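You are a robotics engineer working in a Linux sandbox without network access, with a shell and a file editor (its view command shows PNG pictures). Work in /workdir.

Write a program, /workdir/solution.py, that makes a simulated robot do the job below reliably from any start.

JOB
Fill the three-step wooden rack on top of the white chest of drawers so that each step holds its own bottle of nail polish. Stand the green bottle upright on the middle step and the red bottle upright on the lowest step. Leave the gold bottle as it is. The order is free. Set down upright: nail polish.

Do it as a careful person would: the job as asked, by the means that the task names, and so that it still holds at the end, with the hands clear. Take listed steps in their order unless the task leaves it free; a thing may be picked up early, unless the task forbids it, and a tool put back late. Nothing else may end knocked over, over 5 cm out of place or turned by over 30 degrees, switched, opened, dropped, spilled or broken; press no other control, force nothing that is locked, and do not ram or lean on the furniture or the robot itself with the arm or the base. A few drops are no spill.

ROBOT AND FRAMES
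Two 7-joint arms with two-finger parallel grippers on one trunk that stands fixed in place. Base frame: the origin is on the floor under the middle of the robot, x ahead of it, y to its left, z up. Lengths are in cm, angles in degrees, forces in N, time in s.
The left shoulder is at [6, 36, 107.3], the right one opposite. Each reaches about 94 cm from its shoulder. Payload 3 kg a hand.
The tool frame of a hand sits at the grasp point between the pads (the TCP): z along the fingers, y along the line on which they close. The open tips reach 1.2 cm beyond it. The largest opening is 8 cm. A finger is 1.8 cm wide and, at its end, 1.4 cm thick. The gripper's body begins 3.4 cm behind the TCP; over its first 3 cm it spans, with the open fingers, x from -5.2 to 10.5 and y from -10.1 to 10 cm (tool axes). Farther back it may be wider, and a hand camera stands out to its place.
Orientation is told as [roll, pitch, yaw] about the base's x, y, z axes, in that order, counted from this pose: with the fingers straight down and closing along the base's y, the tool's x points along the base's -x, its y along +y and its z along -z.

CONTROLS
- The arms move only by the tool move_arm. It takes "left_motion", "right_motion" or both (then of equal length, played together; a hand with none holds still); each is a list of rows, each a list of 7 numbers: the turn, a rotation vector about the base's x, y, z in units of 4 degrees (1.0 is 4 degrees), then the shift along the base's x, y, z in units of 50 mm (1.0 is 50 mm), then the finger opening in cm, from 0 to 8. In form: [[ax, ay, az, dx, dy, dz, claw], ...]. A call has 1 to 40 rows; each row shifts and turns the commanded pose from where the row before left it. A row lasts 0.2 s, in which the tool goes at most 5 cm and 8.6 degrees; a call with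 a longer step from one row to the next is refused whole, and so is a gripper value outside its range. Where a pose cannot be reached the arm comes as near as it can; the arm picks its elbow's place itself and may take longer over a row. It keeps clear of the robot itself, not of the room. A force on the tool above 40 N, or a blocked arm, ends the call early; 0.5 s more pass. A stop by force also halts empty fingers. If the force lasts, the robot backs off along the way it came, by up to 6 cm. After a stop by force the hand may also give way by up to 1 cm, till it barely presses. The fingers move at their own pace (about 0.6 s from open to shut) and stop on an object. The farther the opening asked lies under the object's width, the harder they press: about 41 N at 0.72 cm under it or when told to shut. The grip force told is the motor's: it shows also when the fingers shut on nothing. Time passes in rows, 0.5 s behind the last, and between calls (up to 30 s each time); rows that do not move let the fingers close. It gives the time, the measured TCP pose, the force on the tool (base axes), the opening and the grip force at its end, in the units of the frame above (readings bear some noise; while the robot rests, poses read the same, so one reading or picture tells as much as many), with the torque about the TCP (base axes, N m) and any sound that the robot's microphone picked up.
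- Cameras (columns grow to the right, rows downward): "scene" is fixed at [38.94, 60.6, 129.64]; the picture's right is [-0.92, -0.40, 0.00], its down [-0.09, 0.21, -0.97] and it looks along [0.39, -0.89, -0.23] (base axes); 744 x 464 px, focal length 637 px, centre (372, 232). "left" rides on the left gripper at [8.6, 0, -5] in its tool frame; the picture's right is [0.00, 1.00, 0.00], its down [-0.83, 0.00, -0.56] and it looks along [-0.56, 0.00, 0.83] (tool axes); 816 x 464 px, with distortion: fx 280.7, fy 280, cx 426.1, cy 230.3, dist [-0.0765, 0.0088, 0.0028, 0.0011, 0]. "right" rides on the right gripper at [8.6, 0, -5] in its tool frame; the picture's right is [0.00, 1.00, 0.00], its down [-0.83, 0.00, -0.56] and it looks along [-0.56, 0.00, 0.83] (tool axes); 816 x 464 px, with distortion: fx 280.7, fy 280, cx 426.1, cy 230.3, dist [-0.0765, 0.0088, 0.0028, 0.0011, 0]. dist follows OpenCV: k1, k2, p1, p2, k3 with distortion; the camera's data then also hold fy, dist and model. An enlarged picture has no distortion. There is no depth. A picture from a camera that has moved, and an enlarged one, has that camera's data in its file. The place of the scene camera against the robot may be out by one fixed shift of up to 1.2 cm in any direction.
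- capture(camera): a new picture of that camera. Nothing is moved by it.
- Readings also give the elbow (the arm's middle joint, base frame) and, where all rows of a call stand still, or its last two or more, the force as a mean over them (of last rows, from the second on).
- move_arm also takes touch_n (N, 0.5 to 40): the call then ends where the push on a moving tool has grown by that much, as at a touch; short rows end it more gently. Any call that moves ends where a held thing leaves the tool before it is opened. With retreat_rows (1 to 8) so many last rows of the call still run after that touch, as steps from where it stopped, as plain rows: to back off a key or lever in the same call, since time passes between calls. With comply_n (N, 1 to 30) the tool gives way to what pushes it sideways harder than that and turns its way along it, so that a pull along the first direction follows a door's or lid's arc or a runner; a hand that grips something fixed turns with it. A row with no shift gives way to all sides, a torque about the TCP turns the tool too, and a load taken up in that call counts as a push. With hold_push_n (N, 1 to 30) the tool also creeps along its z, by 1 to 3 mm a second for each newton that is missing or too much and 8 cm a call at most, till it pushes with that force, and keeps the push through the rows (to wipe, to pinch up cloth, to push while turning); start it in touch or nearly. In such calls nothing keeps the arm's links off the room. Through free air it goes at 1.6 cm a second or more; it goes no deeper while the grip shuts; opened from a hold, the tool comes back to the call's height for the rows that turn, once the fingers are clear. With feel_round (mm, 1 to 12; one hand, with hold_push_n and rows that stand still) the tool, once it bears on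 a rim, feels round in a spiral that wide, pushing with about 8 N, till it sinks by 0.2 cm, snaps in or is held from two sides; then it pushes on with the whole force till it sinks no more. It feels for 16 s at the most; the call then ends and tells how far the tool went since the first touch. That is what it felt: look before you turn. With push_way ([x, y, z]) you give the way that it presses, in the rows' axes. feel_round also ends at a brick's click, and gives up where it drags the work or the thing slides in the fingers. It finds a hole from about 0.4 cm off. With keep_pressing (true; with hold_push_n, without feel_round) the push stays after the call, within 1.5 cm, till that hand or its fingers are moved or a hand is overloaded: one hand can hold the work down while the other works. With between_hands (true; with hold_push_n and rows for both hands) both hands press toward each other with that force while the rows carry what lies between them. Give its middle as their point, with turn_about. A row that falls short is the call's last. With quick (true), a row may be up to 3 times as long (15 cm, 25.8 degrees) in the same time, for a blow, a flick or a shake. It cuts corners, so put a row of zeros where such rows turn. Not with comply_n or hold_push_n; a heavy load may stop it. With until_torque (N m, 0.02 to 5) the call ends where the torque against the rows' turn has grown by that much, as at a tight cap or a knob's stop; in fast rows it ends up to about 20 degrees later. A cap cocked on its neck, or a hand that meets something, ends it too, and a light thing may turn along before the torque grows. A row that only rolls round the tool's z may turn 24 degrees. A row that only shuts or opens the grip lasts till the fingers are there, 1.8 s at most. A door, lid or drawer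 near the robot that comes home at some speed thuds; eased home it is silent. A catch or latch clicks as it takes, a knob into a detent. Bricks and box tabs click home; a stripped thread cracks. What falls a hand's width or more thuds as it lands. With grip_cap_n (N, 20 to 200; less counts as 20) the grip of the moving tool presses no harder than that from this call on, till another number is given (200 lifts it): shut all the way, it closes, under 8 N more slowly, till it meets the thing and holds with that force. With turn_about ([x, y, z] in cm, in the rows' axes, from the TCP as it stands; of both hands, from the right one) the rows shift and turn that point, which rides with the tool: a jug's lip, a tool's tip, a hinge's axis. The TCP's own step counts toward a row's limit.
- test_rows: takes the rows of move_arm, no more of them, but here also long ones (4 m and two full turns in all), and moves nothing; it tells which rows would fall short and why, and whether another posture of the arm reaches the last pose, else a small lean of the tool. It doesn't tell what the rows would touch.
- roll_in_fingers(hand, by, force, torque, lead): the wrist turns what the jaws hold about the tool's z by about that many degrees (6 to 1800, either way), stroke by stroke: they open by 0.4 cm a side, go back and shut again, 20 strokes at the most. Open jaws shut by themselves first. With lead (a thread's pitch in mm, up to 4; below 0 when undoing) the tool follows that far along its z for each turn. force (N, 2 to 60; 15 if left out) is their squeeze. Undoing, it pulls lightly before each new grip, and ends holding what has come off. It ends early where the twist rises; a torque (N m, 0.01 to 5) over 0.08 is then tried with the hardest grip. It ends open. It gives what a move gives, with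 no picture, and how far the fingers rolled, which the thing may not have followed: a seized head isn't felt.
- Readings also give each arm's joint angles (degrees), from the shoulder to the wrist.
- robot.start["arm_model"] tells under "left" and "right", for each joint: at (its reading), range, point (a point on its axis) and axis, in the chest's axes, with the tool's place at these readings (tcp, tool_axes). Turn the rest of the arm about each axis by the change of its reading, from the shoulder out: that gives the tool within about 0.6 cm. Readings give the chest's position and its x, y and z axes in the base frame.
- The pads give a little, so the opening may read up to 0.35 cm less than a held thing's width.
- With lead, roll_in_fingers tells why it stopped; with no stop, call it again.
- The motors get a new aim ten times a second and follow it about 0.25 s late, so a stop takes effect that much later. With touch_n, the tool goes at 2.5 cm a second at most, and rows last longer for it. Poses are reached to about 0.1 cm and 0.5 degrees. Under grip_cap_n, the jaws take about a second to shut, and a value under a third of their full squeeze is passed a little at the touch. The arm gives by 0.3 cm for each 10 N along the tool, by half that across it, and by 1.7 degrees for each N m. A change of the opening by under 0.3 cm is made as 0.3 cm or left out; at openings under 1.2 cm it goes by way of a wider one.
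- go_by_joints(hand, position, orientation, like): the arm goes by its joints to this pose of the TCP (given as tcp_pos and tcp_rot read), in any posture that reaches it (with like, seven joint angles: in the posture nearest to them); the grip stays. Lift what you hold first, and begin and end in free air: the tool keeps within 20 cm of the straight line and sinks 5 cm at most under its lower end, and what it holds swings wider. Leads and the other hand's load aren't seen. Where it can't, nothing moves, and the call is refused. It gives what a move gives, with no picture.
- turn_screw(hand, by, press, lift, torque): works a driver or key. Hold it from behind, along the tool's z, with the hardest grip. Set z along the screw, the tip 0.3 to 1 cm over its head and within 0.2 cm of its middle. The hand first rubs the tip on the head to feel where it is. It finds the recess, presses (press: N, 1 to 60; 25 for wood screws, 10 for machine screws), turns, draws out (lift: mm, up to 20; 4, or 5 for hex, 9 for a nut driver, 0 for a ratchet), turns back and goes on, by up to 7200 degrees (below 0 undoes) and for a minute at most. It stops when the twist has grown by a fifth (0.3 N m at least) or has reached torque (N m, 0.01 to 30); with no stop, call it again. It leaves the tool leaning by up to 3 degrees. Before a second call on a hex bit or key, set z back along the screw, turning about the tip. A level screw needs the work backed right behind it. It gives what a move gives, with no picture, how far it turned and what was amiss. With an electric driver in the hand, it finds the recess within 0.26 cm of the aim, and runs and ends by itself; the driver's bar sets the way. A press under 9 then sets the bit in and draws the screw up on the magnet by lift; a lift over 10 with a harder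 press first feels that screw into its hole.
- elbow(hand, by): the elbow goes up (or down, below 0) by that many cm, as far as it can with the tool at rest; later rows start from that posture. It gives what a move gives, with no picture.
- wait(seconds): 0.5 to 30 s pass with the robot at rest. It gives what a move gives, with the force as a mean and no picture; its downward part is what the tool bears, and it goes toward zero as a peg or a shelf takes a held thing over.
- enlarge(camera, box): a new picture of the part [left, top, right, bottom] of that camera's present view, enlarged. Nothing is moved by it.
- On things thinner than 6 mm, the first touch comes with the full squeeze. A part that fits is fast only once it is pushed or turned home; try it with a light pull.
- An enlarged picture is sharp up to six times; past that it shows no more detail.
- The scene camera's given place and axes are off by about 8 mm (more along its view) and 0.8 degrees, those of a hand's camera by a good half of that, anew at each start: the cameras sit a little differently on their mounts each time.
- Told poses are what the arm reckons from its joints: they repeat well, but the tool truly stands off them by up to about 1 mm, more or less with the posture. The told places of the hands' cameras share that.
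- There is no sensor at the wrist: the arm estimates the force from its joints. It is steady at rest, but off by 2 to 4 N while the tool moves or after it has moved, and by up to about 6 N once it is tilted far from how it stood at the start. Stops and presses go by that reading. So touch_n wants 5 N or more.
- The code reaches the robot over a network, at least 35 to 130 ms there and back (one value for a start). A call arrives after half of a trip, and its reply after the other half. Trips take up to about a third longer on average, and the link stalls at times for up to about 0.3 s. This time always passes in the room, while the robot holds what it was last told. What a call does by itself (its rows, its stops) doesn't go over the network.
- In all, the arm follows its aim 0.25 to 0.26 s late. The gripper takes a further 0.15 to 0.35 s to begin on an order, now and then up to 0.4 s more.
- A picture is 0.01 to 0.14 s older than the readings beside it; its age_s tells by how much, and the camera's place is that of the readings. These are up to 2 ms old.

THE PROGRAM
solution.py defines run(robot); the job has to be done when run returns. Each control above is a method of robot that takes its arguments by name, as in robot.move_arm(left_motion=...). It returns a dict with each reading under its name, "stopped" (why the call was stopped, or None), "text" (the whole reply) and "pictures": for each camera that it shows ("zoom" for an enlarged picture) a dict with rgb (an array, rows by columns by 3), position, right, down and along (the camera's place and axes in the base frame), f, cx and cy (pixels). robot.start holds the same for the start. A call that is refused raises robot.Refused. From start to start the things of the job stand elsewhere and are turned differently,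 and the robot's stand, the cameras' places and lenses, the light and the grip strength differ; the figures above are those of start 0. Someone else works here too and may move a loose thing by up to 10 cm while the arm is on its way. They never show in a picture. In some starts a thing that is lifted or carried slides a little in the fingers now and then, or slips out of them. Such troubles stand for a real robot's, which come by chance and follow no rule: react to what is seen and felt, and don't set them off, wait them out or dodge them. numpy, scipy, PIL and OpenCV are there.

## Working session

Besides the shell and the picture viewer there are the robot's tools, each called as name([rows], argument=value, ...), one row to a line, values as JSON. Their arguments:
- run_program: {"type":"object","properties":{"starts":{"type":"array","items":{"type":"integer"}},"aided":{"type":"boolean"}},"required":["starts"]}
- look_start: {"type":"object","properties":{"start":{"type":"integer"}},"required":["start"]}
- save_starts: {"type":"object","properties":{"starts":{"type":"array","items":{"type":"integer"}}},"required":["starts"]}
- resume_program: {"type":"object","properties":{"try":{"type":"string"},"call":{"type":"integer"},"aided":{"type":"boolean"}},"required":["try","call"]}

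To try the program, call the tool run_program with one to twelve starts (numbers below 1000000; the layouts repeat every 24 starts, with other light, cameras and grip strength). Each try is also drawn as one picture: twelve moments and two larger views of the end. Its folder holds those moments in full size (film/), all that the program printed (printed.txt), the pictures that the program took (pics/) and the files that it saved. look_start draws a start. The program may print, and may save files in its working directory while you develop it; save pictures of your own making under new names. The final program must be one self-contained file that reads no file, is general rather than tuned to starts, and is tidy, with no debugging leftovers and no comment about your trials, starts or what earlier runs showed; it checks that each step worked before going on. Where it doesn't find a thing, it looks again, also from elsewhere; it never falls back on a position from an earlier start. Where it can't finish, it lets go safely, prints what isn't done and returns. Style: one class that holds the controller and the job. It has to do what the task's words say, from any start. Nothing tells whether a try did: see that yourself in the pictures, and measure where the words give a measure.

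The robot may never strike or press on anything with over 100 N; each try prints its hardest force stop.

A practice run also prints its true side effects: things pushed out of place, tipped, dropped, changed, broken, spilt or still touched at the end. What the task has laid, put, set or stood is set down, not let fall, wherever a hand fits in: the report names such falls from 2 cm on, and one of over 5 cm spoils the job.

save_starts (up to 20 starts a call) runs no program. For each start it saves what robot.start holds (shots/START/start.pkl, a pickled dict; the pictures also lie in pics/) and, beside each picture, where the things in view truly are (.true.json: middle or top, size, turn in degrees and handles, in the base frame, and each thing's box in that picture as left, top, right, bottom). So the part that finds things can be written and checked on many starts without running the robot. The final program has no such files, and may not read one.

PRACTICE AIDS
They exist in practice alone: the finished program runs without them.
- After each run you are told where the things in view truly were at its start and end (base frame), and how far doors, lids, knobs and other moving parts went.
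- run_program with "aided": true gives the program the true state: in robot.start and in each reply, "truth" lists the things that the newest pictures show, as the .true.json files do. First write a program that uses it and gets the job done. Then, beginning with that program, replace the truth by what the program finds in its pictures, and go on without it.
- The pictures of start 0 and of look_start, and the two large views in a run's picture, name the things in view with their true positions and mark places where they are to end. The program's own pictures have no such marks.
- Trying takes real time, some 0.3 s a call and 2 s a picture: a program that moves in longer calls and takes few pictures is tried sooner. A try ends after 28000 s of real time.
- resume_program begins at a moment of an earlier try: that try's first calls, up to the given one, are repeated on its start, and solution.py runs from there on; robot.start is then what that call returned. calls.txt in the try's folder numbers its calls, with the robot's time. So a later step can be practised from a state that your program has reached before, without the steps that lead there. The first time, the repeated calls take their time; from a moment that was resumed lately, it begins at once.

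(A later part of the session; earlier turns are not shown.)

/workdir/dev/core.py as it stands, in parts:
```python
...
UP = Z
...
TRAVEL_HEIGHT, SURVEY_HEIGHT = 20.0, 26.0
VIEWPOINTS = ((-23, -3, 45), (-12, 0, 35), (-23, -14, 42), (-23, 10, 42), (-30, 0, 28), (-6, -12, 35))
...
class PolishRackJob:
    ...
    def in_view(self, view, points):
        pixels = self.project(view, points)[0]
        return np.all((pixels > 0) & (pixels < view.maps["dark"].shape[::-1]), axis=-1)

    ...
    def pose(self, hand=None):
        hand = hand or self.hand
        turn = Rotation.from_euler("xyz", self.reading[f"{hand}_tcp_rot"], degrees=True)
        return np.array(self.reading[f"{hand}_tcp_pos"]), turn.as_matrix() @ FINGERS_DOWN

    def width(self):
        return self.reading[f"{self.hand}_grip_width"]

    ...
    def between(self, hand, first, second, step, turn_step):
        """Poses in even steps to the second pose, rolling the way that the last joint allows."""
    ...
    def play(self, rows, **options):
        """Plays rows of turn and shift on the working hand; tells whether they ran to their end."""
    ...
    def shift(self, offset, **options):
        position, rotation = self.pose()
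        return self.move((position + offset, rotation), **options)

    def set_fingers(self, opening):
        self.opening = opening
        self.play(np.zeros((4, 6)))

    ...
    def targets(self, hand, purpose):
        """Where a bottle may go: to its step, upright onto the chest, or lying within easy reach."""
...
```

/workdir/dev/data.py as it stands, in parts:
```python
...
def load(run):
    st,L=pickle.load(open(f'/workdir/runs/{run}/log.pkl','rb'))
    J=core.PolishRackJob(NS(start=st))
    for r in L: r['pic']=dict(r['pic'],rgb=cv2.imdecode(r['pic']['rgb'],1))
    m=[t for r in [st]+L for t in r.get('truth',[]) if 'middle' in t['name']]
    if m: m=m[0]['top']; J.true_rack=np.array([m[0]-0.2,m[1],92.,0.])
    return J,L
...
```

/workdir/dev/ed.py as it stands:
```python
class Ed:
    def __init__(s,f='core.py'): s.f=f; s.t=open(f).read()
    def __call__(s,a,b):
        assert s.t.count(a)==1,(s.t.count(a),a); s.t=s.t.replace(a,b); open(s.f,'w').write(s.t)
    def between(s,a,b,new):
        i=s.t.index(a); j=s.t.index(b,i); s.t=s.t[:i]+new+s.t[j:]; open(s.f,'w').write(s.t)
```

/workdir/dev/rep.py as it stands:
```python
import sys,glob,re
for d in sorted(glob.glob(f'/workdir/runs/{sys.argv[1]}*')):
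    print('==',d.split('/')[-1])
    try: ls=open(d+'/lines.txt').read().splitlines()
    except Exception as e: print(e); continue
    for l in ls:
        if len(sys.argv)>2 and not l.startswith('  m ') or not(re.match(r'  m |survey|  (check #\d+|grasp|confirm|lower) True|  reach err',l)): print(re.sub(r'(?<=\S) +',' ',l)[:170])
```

```bash
cd /workdir/dev; cat >> rep.py <<'E'
M={}
for d in sorted(glob.glob(f'/workdir/runs/{sys.argv[1]}*')):
    for l in open(d+'/lines.txt'):
        if l.startswith('  m '): _,k,v=l.split(); M.setdefault(k,[]).append((float(v),d.split('start')[-1]))
for k,v in M.items(): print(k,'median',sorted(v)[len(v)//2][0],'least',sorted(v)[:4])
E
python3 rep.py 015 | tail -9; python3 rep.py 015_start104 all | sed -n 3,12p
```

```text
rack median 0.53 least [(0.47, '104'), (0.48, '102'), (0.5, '104'), (0.5, '80')]
fit_pads median 0.55 least [(0.51, '102'), (0.51, '105'), (0.52, '54'), (0.53, '98')]
fit_camera_aim median 1.26 least [(1.21, '80'), (1.22, '104'), (1.24, '82'), (1.25, '102')]
plain median 0.58 least [(0.32, '104'), (0.32, '104'), (0.32, '80'), (0.32, '80')]
reach median 0.71 least [(0.49, '104'), (0.51, '104'), (0.54, '104'), (0.54, '104')]
between median 0.65 least [(0.49, '104'), (0.5, '104'), (0.54, '80'), (0.59, '104')]
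betweenmiss median -0.2 least [(-0.58, '80'), (-0.52, '104'), (-0.5, '104'), (-0.5, '104')]
slip median 0.64 least [(0.4, '100'), (0.44, '100'), (0.45, '54'), (0.46, '104')]
confirm median 0.65 least [(0.56, '102'), (0.56, '104'), (0.57, '98'), (0.58, '54')]
survey #10 t13 right True [0.11 0.1 0.03 0.09] green [-20.1 -10.1 0. ] m0.52 err [0.03 0.02 0.08] tilt 0/0; red [-20.1 10. 0. ] m0.63 err [0.03 0.12 0.08] tilt 0/0;
plan green right rank 4 from [-20.1 -10.1 0. ] to [ 0.2 -10. 4.7] cost 10.0
  reach err [0.01 0.03 0.08] tilt 0/0 [54.5, 38.3, -48.0, 113.8, -36.5, -17.3, -117.7]
  grasp True 1.55 err [0.01 0.06 0.08] tilt 0/0 seen err [0.01 0.02 0.1 ] tilt 0/2
  check #20 True w 1.55 [-20.1 -10. 1.3] d [0. 0. 0.] err [0.03 0.08 0.06] tilt 0/0
  check #22 False w 1.5 [-16.2 -10. 0.6] d [-0.99 -0.07 -0.66] err [-0.01 0.04 0.6 ] tilt 0/1
  nearest [-16.2 -10. 0. ]
  check #24 True w 1.5 [-16.2 -10.1 1.3] d [0. 0. 0.] err [-0.04 0.05 0.61] tilt 1/0
  lower True gap 0.65 [-16.23 -10.03 0.65] [41.8, 39.1, -36.6, 102.7, -40.6, -12.0, -117.9]
survey #34 t41 right True [0.23 0.15 0.03 0.03] green [-16.3 -10.1 0. ] m0.49 err [0.08 0.04 0.08] tilt 0/0; red [-20.2 10. 0. ] m0.61 err [0.01 0.11 0.08] tilt 0/0;
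```

View /workdir/runs/015_start104/film.png

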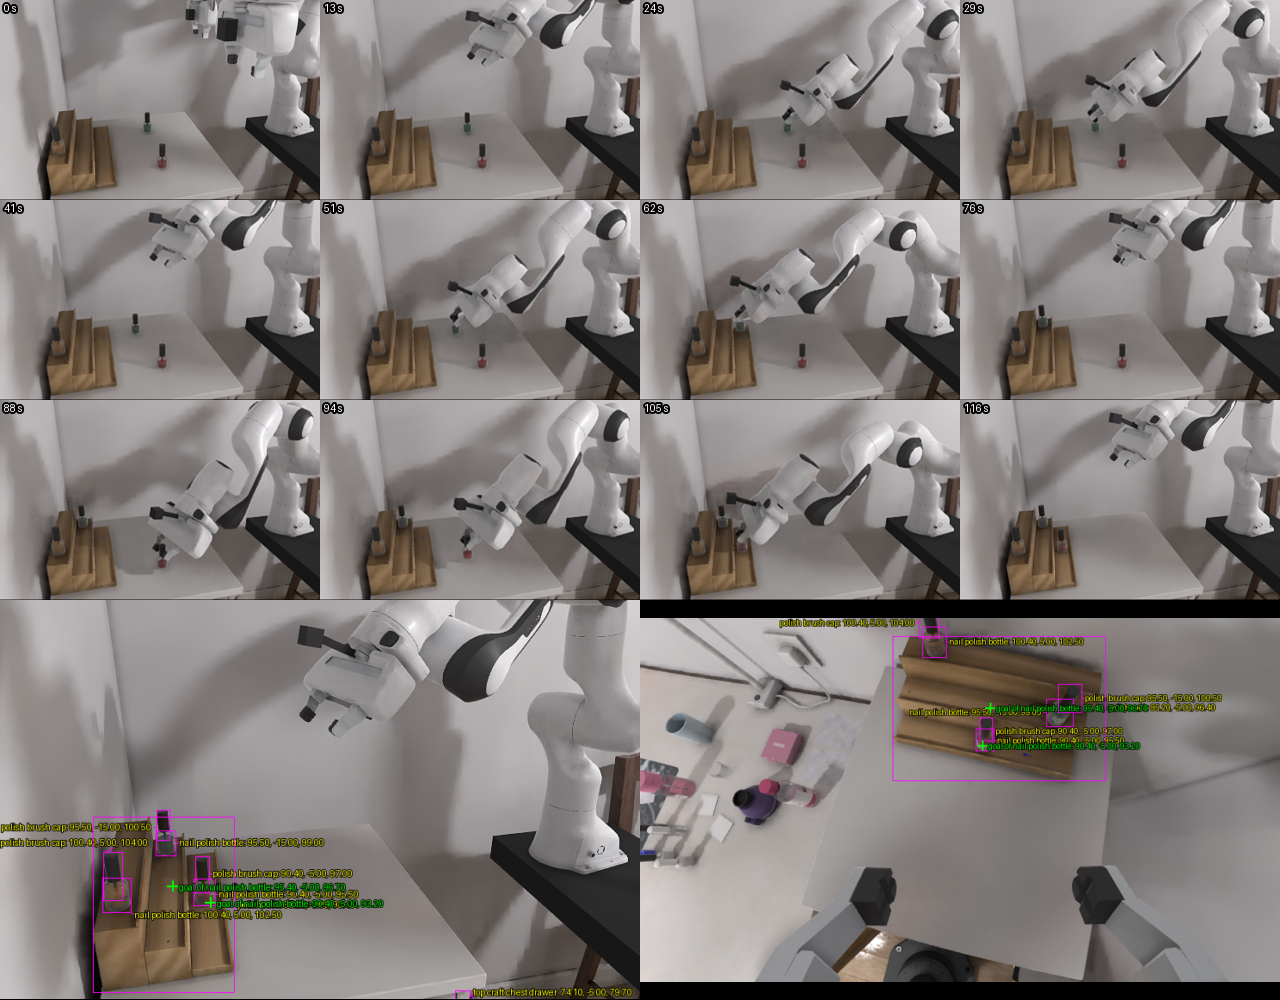

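```bash
cd /workdir/dev; python3 - <<'E'
import pickle,glob,numpy as np
for d in sorted(glob.glob('../runs/0*/log.pkl')):
    try: st,L=pickle.load(open(d,'rb'))
    except Exception: continue
    if not L or 'truth' not in L[0]: continue
    seen={}
    for r in [st]+L:
        for t in r.get('truth',[]):
            if 'nail polish bottle' in t['name'] or 'brush cap' in t['name']: continue
            seen.setdefault(t['name'],[]).append(t.get('centre',t.get('top')))
    mv={k:np.ptp(v,axis=0).round(1).tolist() for k,v in seen.items() if np.ptp(v,axis=0).max()>0.15}
    if mv: print(d.split('/')[2],mv)
print(list(seen))
E
grep -l "reach None" ../runs/0*/lines.txt; cat ../runs/015_start104/calls.txt | head -30 | cut -c1-150
```

```text
006_start0 {'fresh sheet of kitchen paper': [10.3, 0.0, 0.0]}
007_start0 {'fresh sheet of kitchen paper': [10.3, 0.0, 0.0]}
007_start3 {'polish rack middle step': [0.3, 0.0, 0.0], 'polish rack front step': [0.3, 0.1, 0.0], 'polish rack': [0.3, 0.0, 0.0], 'fresh sheet of kitchen paper': [10.3, 0.0, 0.0]}
007_start6 {'fresh sheet of kitchen paper': [10.3, 0.0, 0.0]}
007_start8 {'fresh sheet of kitchen paper': [10.3, 0.0, 0.0]}
008_start10 {'fresh sheet of kitchen paper': [10.3, 0.0, 0.0]}
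008_start11 {'fresh sheet of kitchen paper': [10.3, 0.0, 0.0]}
008_start3 {'fresh sheet of kitchen paper': [10.3, 0.0, 0.0]}
008_start8 {'fresh sheet of kitchen paper': [10.3, 0.0, 0.0]}
009_start1 {'fresh sheet of kitchen paper': [10.3, 0.0, 0.0]}
009_start2 {'fresh sheet of kitchen paper': [10.3, 0.0, 0.0]}
009_start4 {'fresh sheet of kitchen paper': [10.3, 0.0, 0.0]}
009_start5 {'fresh sheet of kitchen paper': [10.3, 0.0, 0.0]}
009_start7 {'fresh sheet of kitchen paper': [10.3, 0.0, 0.0]}
009_start9 {'fresh sheet of kitchen paper': [10.3, 0.0, 0.0]}
010_start1 {'fresh sheet of kitchen paper': [10.3, 0.0, 0.0]}
010_start2 {'fresh sheet of kitchen paper': [10.3, 0.0, 0.0]}
010_start5 {'fresh sheet of kitchen paper': [10.3, 0.0, 0.0]}
010_start8 {'fresh sheet of kitchen paper': [10.3, 0.0, 0.0]}
011_start25 {'fresh sheet of kitchen paper': [10.3, 0.0, 0.0]}
011_start26 {'fresh sheet of kitchen paper': [10.3, 0.0, 0.0]}
011_start29 {'fresh sheet of kitchen paper': [10.3, 0.0, 0.0]}
011_start31 {'fresh sheet of kitchen paper': [10.3, 0.0, 0.0]}
012_start27 {'fresh sheet of kitchen paper': [10.3, 0.0, 0.0]}
012_start33 {'fresh sheet of kitchen paper': [10.3, 0.0, 0.0]}
012_start34 {'fresh sheet of kitchen paper': [10.3, 0.0, 0.0]}
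015_start100 {'fresh sheet of kitchen paper': [10.3, 0.0, 0.0]}
015_start102 {'fresh sheet of kitchen paper': [10.3, 0.0, 0.0]}
015_start104 {'fresh sheet of kitchen paper': [10.3, 0.0, 0.0]}
015_start105 {'fresh sheet of kitchen paper': [10.3, 0.0, 0.0]}
015_start120 {'fresh sheet of kitchen paper': [10.3, 0.0, 0.0]}
015_start54 {'fresh sheet of kitchen paper': [10.3, 0.0, 0.0]}
015_start59 {'fresh sheet of kitchen paper': [10.3, 0.0, 0.0]}
015_start80 {'fresh sheet of kitchen paper': [10.3, 0.0, 0.0]}
015_start82 {'fresh sheet of kitchen paper': [10.3, 0.0, 0.0]}
015_start98 {'fresh sheet of kitchen paper': [10.3, 0.0, 0.0]}
['polish rack middle step', 'polish rack front step', 'remover bottle cap', 'polish rack', 'top craft chest drawer', 'second craft chest drawer', 'remover bottle', 'fresh sheet of kitchen paper']
1 2.3 s go_by_joints
2 7.0 s go_by_joints
3 7.1 s enlarge
4 7.8 s enlarge
5 8.4 s enlarge
6 10.5 s move_arm
7 10.6 s enlarge
8 13.2 s move_arm
9 13.3 s enlarge
10 13.5 s enlarge
11 16.9 s go_by_joints
12 17.0 s enlarge
13 18.6 s move_arm
14 18.8 s enlarge
15 21.7 s move_arm
16 21.9 s enlarge
17 23.9 s move_arm
18 24.1 s enlarge
19 25.2 s move_arm
20 25.3 s enlarge
21 27.3 s move_arm
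22 27.4 s enlarge
23 28.9 s move_arm
24 29.1 s enlarge
25 31.5 s move_arm
26 32.8 s move_arm
27 34.7 s move_arm
28 36.1 s move_arm
29 37.3 s move_arm
30 38.8 s go_by_joints
```

```bash
cd /workdir/dev; cp core.py core_v2.py; python3 - <<'E'
from ed import Ed
e=Ed()
e("showing = [view for view in views if self.in_view(view, middle)]","showing = [view for view in views if self.in_view(view, middle)] or views")
e.between("    def set_fingers(self, opening):","    def swing_to",'''    def set_fingers(self, opening):
        """Opens or shuts the fingers, and waits longer if they have not opened that far."""
        self.opening = opening
        for _ in range(3):
            self.play(np.zeros((4, 6)))
            if self.width() > opening - 0.4:
                break

    def is_high(self):
        return self.pose()[0][2] > self.rack[2] + TRAVEL_HEIGHT - 2

    def rise(self):
        """Takes the empty hand up to where it may swing freely; tells whether it is there."""
        for _ in range(3):
            if not self.is_high():
                position, rotation = self.pose()
                missing = self.rack[2] + TRAVEL_HEIGHT - position[2]
                self.shift(missing * (UP - 0.15 * rotation[:, 2] * [1, 1, 0]))
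        return self.is_high()

''')
e('''            if self.hand:
                self.rise()
            other''','''            if self.hand and self.rack is not None:
                self.rise()
            other''')
e('''        self.rise()
        for x, y, tilt in VIEWPOINTS:
''','''        for x, y, tilt in VIEWPOINTS if self.rise() else ():
''')
e("        if self.pose()[0][2] < self.rack[2] + TRAVEL_HEIGHT - 2:\n","        if not self.is_high():\n")
E
awk 'length>110{print FILENAME":"NR": "length}' core.py | wc -l; python3 -m pyflakes core.py 2>&1 | head; sed -n 1,75p core.py
```

```text
27
python3.13: No module named pyflakes
"""Stands the green nail polish on the middle step of the rack and the red one on its lowest step.

Lengths are in cm and angles in degrees. A pose is a pair (position, rotation matrix). A bottle
is the middle of its foot and the direction of its axis, and a grip is a bottle in the tool frame.
The rack's frame has its origin under the rack's middle, x towards the top step, y along the steps.
"""

from collections import Counter
from itertools import product
from types import SimpleNamespace

import cv2
import numpy as np
from scipy.optimize import least_squares
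from scipy.spatial import cKDTree
from scipy.spatial.transform import Rotation

X, Y, Z = np.eye(3)
UP = Z
FINGERS_DOWN = np.diag([-1.0, 1.0, -1.0])
HANDS = ("right", "left")

# The chest's top counts as level -1, the steps as levels 0 to 2.
CHEST = -1
GOALS = {"green": 1, "red": 0}
LEVEL_NAMES = {0: "lowest", 1: "middle"}
LEVEL_Z = {CHEST: 0.0, 0: 1.2, 1: 4.7, 2: 8.2}
LANE_X = {CHEST: -10.2, 0: -4.8, 1: 0.2, 2: 5.2}
RACK_HALF_LENGTH, RACK_HALF_DEPTH, STEP_DEPTH = 15.0, 7.5, 5.0
LIP_DEPTH, LIP_HEIGHT = 0.4, 0.6
ROOM_BEHIND, ROOM_ASIDE = 10.5, 50.0

# The bottle's parts as cylinders: radius, lower end, upper end.
GLASS, POLISH, CAP = (1.4, 0.0, 3.6), (1.17, 0.8, 1.9), (0.8, 3.6, 6.8)
CAP_TOP_RADIUS, BOTTLE_HEIGHT, GRIP_HEIGHT = 0.765, 6.8, 5.0

# The hand as boxes in the tool frame, with the spacing of their sample points. The y of the
# finger's boxes and of the pad's outline, as the hand's camera sees it, counts from the pad's face.
HAND_BOXES = (((-2.3, -10.1, -6.4), (2.3, 10.1, -3.4), 2.0), ((-3.2, -10.4, -13), (3.2, 10.4, -6.4), 2.5),
              ((-5.2, -2.5, -11), (-3.0, 2.5, -5.0), 2.5), ((7.3, -2.2, -7.7), (10.5, 2.2, -4.2), 2.0),
              ((-7.0, -7.0, -30), (7.0, 7.0, -13), 3.5))
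FINGER_BOXES = (((-0.95, 0.0, -1.0), (0.95, 1.45, 1.2), 0.8), ((-1.05, 0.6, -3.4), (1.05, 2.6, -1.0), 1.2))
PAD_OUTLINE = np.array([[1.07, 0.1, 0.76], [1.07, 0.9, 0.76], [1.07, 0.9, -0.77],
                        [1.07, 0.77, -0.77], [-0.63, 0.77, -0.77], [-0.63, 0.1, -0.77]])
WRIST_RADIUS = 7.5

# Angles between the fingers and a bottle's axis, best first; above 0 the camera is at the cap's side.
STANDING_SLANTS = (30, 38, 22, 46, 52, 12, 58)
LYING_SLANTS = (-40, 65, -65, 90, -90, 110, -110)
# Where a lying bottle is held: the height on its axis, how far beyond the TCP, and its radius there.
LYING_HOLDS = ((5.0, 0.45, CAP[0]), (5.8, 0.75, CAP[0]), (2.0, 0.45, GLASS[0]))

CARRY_GAP = 1.3
TRAVEL_HEIGHT, SURVEY_HEIGHT = 20.0, 26.0
VIEWPOINTS = ((-23, -3, 45), (-12, 0, 35), (-23, -14, 42), (-23, 10, 42), (-30, 0, 28), (-6, -12, 35))
NEAR_VIEWPOINT = (-11, 0, 15)
SURVEY_SPOTS = ((-1, 0, 5), (-19, 0, 0))
SEARCH_AREA = (38, 27)

# What a transfer may be for, best first: whether the bottle has to stand for it, and how often it is tried.
PURPOSES = {"place": (True, 16), "stand up": (False, 8), "lay": (False, 4), "shift": (True, 2)}
MOST_ROUNDS, MOST_DETOURS = 30, 4

# The least matches between model and picture that count as seen.
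RACK_SEEN, PADS_SEEN = 0.27, 0.15
BOTTLE_SEEN, POLISH_SEEN, BOTTLE_HELD = 0.22, 0.15, 0.12


class PolishRackJob:
    """Finds the rack and the bottles, plans each transfer and carries it out under watch."""

    def __init__(self, robot):
        self.robot = robot
        self.reading = robot.start
        self.random = np.random.default_rng(0)
```

```bash
cd /workdir/dev; awk 'length>110{print NR": "$0}' core.py; echo; python3 - <<'E'
import ast
t=ast.parse(open('core.py').read())
print([f.name for c in t.body if isinstance(c,ast.ClassDef) for f in c.body if isinstance(f,ast.FunctionDef) and not ast.get_docstring(f)])
src=open('core.py').read()
import re
for n in t.body:
    if isinstance(n,ast.Assign):
        for x in ast.walk(n.targets[0]):
            if isinstance(x,ast.Name) and len(re.findall(r'\b'+x.id+r'\b',src))<2: print('unused',x.id)
for c in t.body:
    if isinstance(c,ast.ClassDef):
        for f in c.body:
            if isinstance(f,ast.FunctionDef) and not re.search(r'\.'+f.name+r'\b',src): print('unused',f.name)
E
```

```text
187:         return self.along(bottle, height) + radius * self.heading(np.arange(0, 360, 30))[:, :2] @ self.across(bottle)
199:             for back, top in ((RACK_HALF_DEPTH, LEVEL_Z[level]), (front + LIP_DEPTH, LEVEL_Z[level] + LIP_HEIGHT)):
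415:         guesses = [guess for blob in self.blobs(view, "wood", 1500)[:3] for guess in self.guess_racks(view, blob)
445:             return feet[:, None] + np.stack([heights, radius * np.cos(angles), radius * np.sin(angles)], -1) @ frame
514:                 if fit.match > BOTTLE_SEEN and self.shows_polish(view, colour, fit.bottle) and self.rests(fit.bottle)]
519:         rivals = [fit for fit in candidates if fit.match > 0.85 * best.match and self.miss(fit.bottle, best.bottle) > 1.5]
531:             fit = self.fit_bottle(showing, colour, start, middle, 0.8 * np.eye(3), 20 * self.across(start), 300)
550:         fits = [self.fit_bottle([view], self.colour, guess, position, np.array([UP, np.cross(side, UP), side]) * spreads,
600:         return SimpleNamespace(strain=np.where(reachable, strain, np.inf), wrist=wrist, bend=bend, twist=twist)
611:         return [(start + share * (goal - start), self.turn(share * swing) @ begin @ self.turn(share * roll * Z))
691:         for (height, depth, radius), slant in product(holds, STANDING_SLANTS if bottle.upright else LYING_SLANTS):
697:             yield SimpleNamespace(foot=depth * Z - BOTTLE_HEIGHT / 2 * axis, axis=axis, width=BOTTLE_HEIGHT, opening=8.0)
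743:             strains += 0.02 * self.angle(directions, outward) if favoured is None else 0.2 * self.angle(directions, favoured)
745:                                         pose=(positions[i], rotations[i])) for i in np.flatnonzero(strains < np.inf)]
771:         return [foot for foot, following in zip(feet, feet[1:]) if np.linalg.norm(following - foot) > 0.8] + feet[-1:]
779:             corners = [self.holding(grip, self.bottle(foot), direction) for foot, direction in zip(feet, directions)]
783:             corners = [(raised, pose[1]), (above, pose[1]), (above, end[1]), (end[0] + CARRY_GAP * UP, end[1])]
790:         poses = [pose for first, second in zip(way, way[1:]) for pose in self.between(hand, first, second, 1.5, 10.0)]
795:                         and self.distances(position + glass @ rotation.T).min() > 0.3 for position, rotation in poses))
801:             apart = min((np.linalg.norm((self.along(other, 2.5) - ground)[:2]) for other in self.other_bottles()),
813:             return list(self.spots(places, lambda _, b: 0.025 * b ** 2 + 0.15 * abs(b - y) + 2 * max(abs(b) - 11, 0)))
898:                 found = {colour: self.triangulated_bottle(views, colour, candidates[colour]) for colour in GOALS}
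922:             if fit.match < BOTTLE_SEEN or np.linalg.norm(self.along(fit.bottle, BOTTLE_HEIGHT / 2) - middle) > 1.5:
970:             if not rack_confirmed and self.level_under(self.held_at(self.held, (position, rotation)).foot) != CHEST:
1005:         lanes = [min(x, LANE_X[CHEST]), LANE_X[0], LANE_X[1]] if bottle.upright else [min(x, LANE_X[CHEST] - 3)]
1006:         targets = self.spots(product(lanes, y + np.arange(-4, 5, 2)), lambda a, b: np.hypot(a - x, b - y), bottle.axis)
1009:                      if self.is_free(self.hand, self.held, self.way(self.hand, self.held, pose, place))), None)

['__init__', 'unit', 'turn', 'angle', 'angle_about', 'square_to', 'frame', 'heading', 'from_rack', 'to_rack', 'level_under', 'ground_under', 'bottle', 'along', 'log_colours', 'chroma', 'camera_place', 'project', 'in_view', 'ray', 'rack_ends', 'pose', 'width', 'shift', 'is_high', 'held_at', 'hovering', 'other_bottles', 'in_tool_frame', 'run']
unused __init__
```

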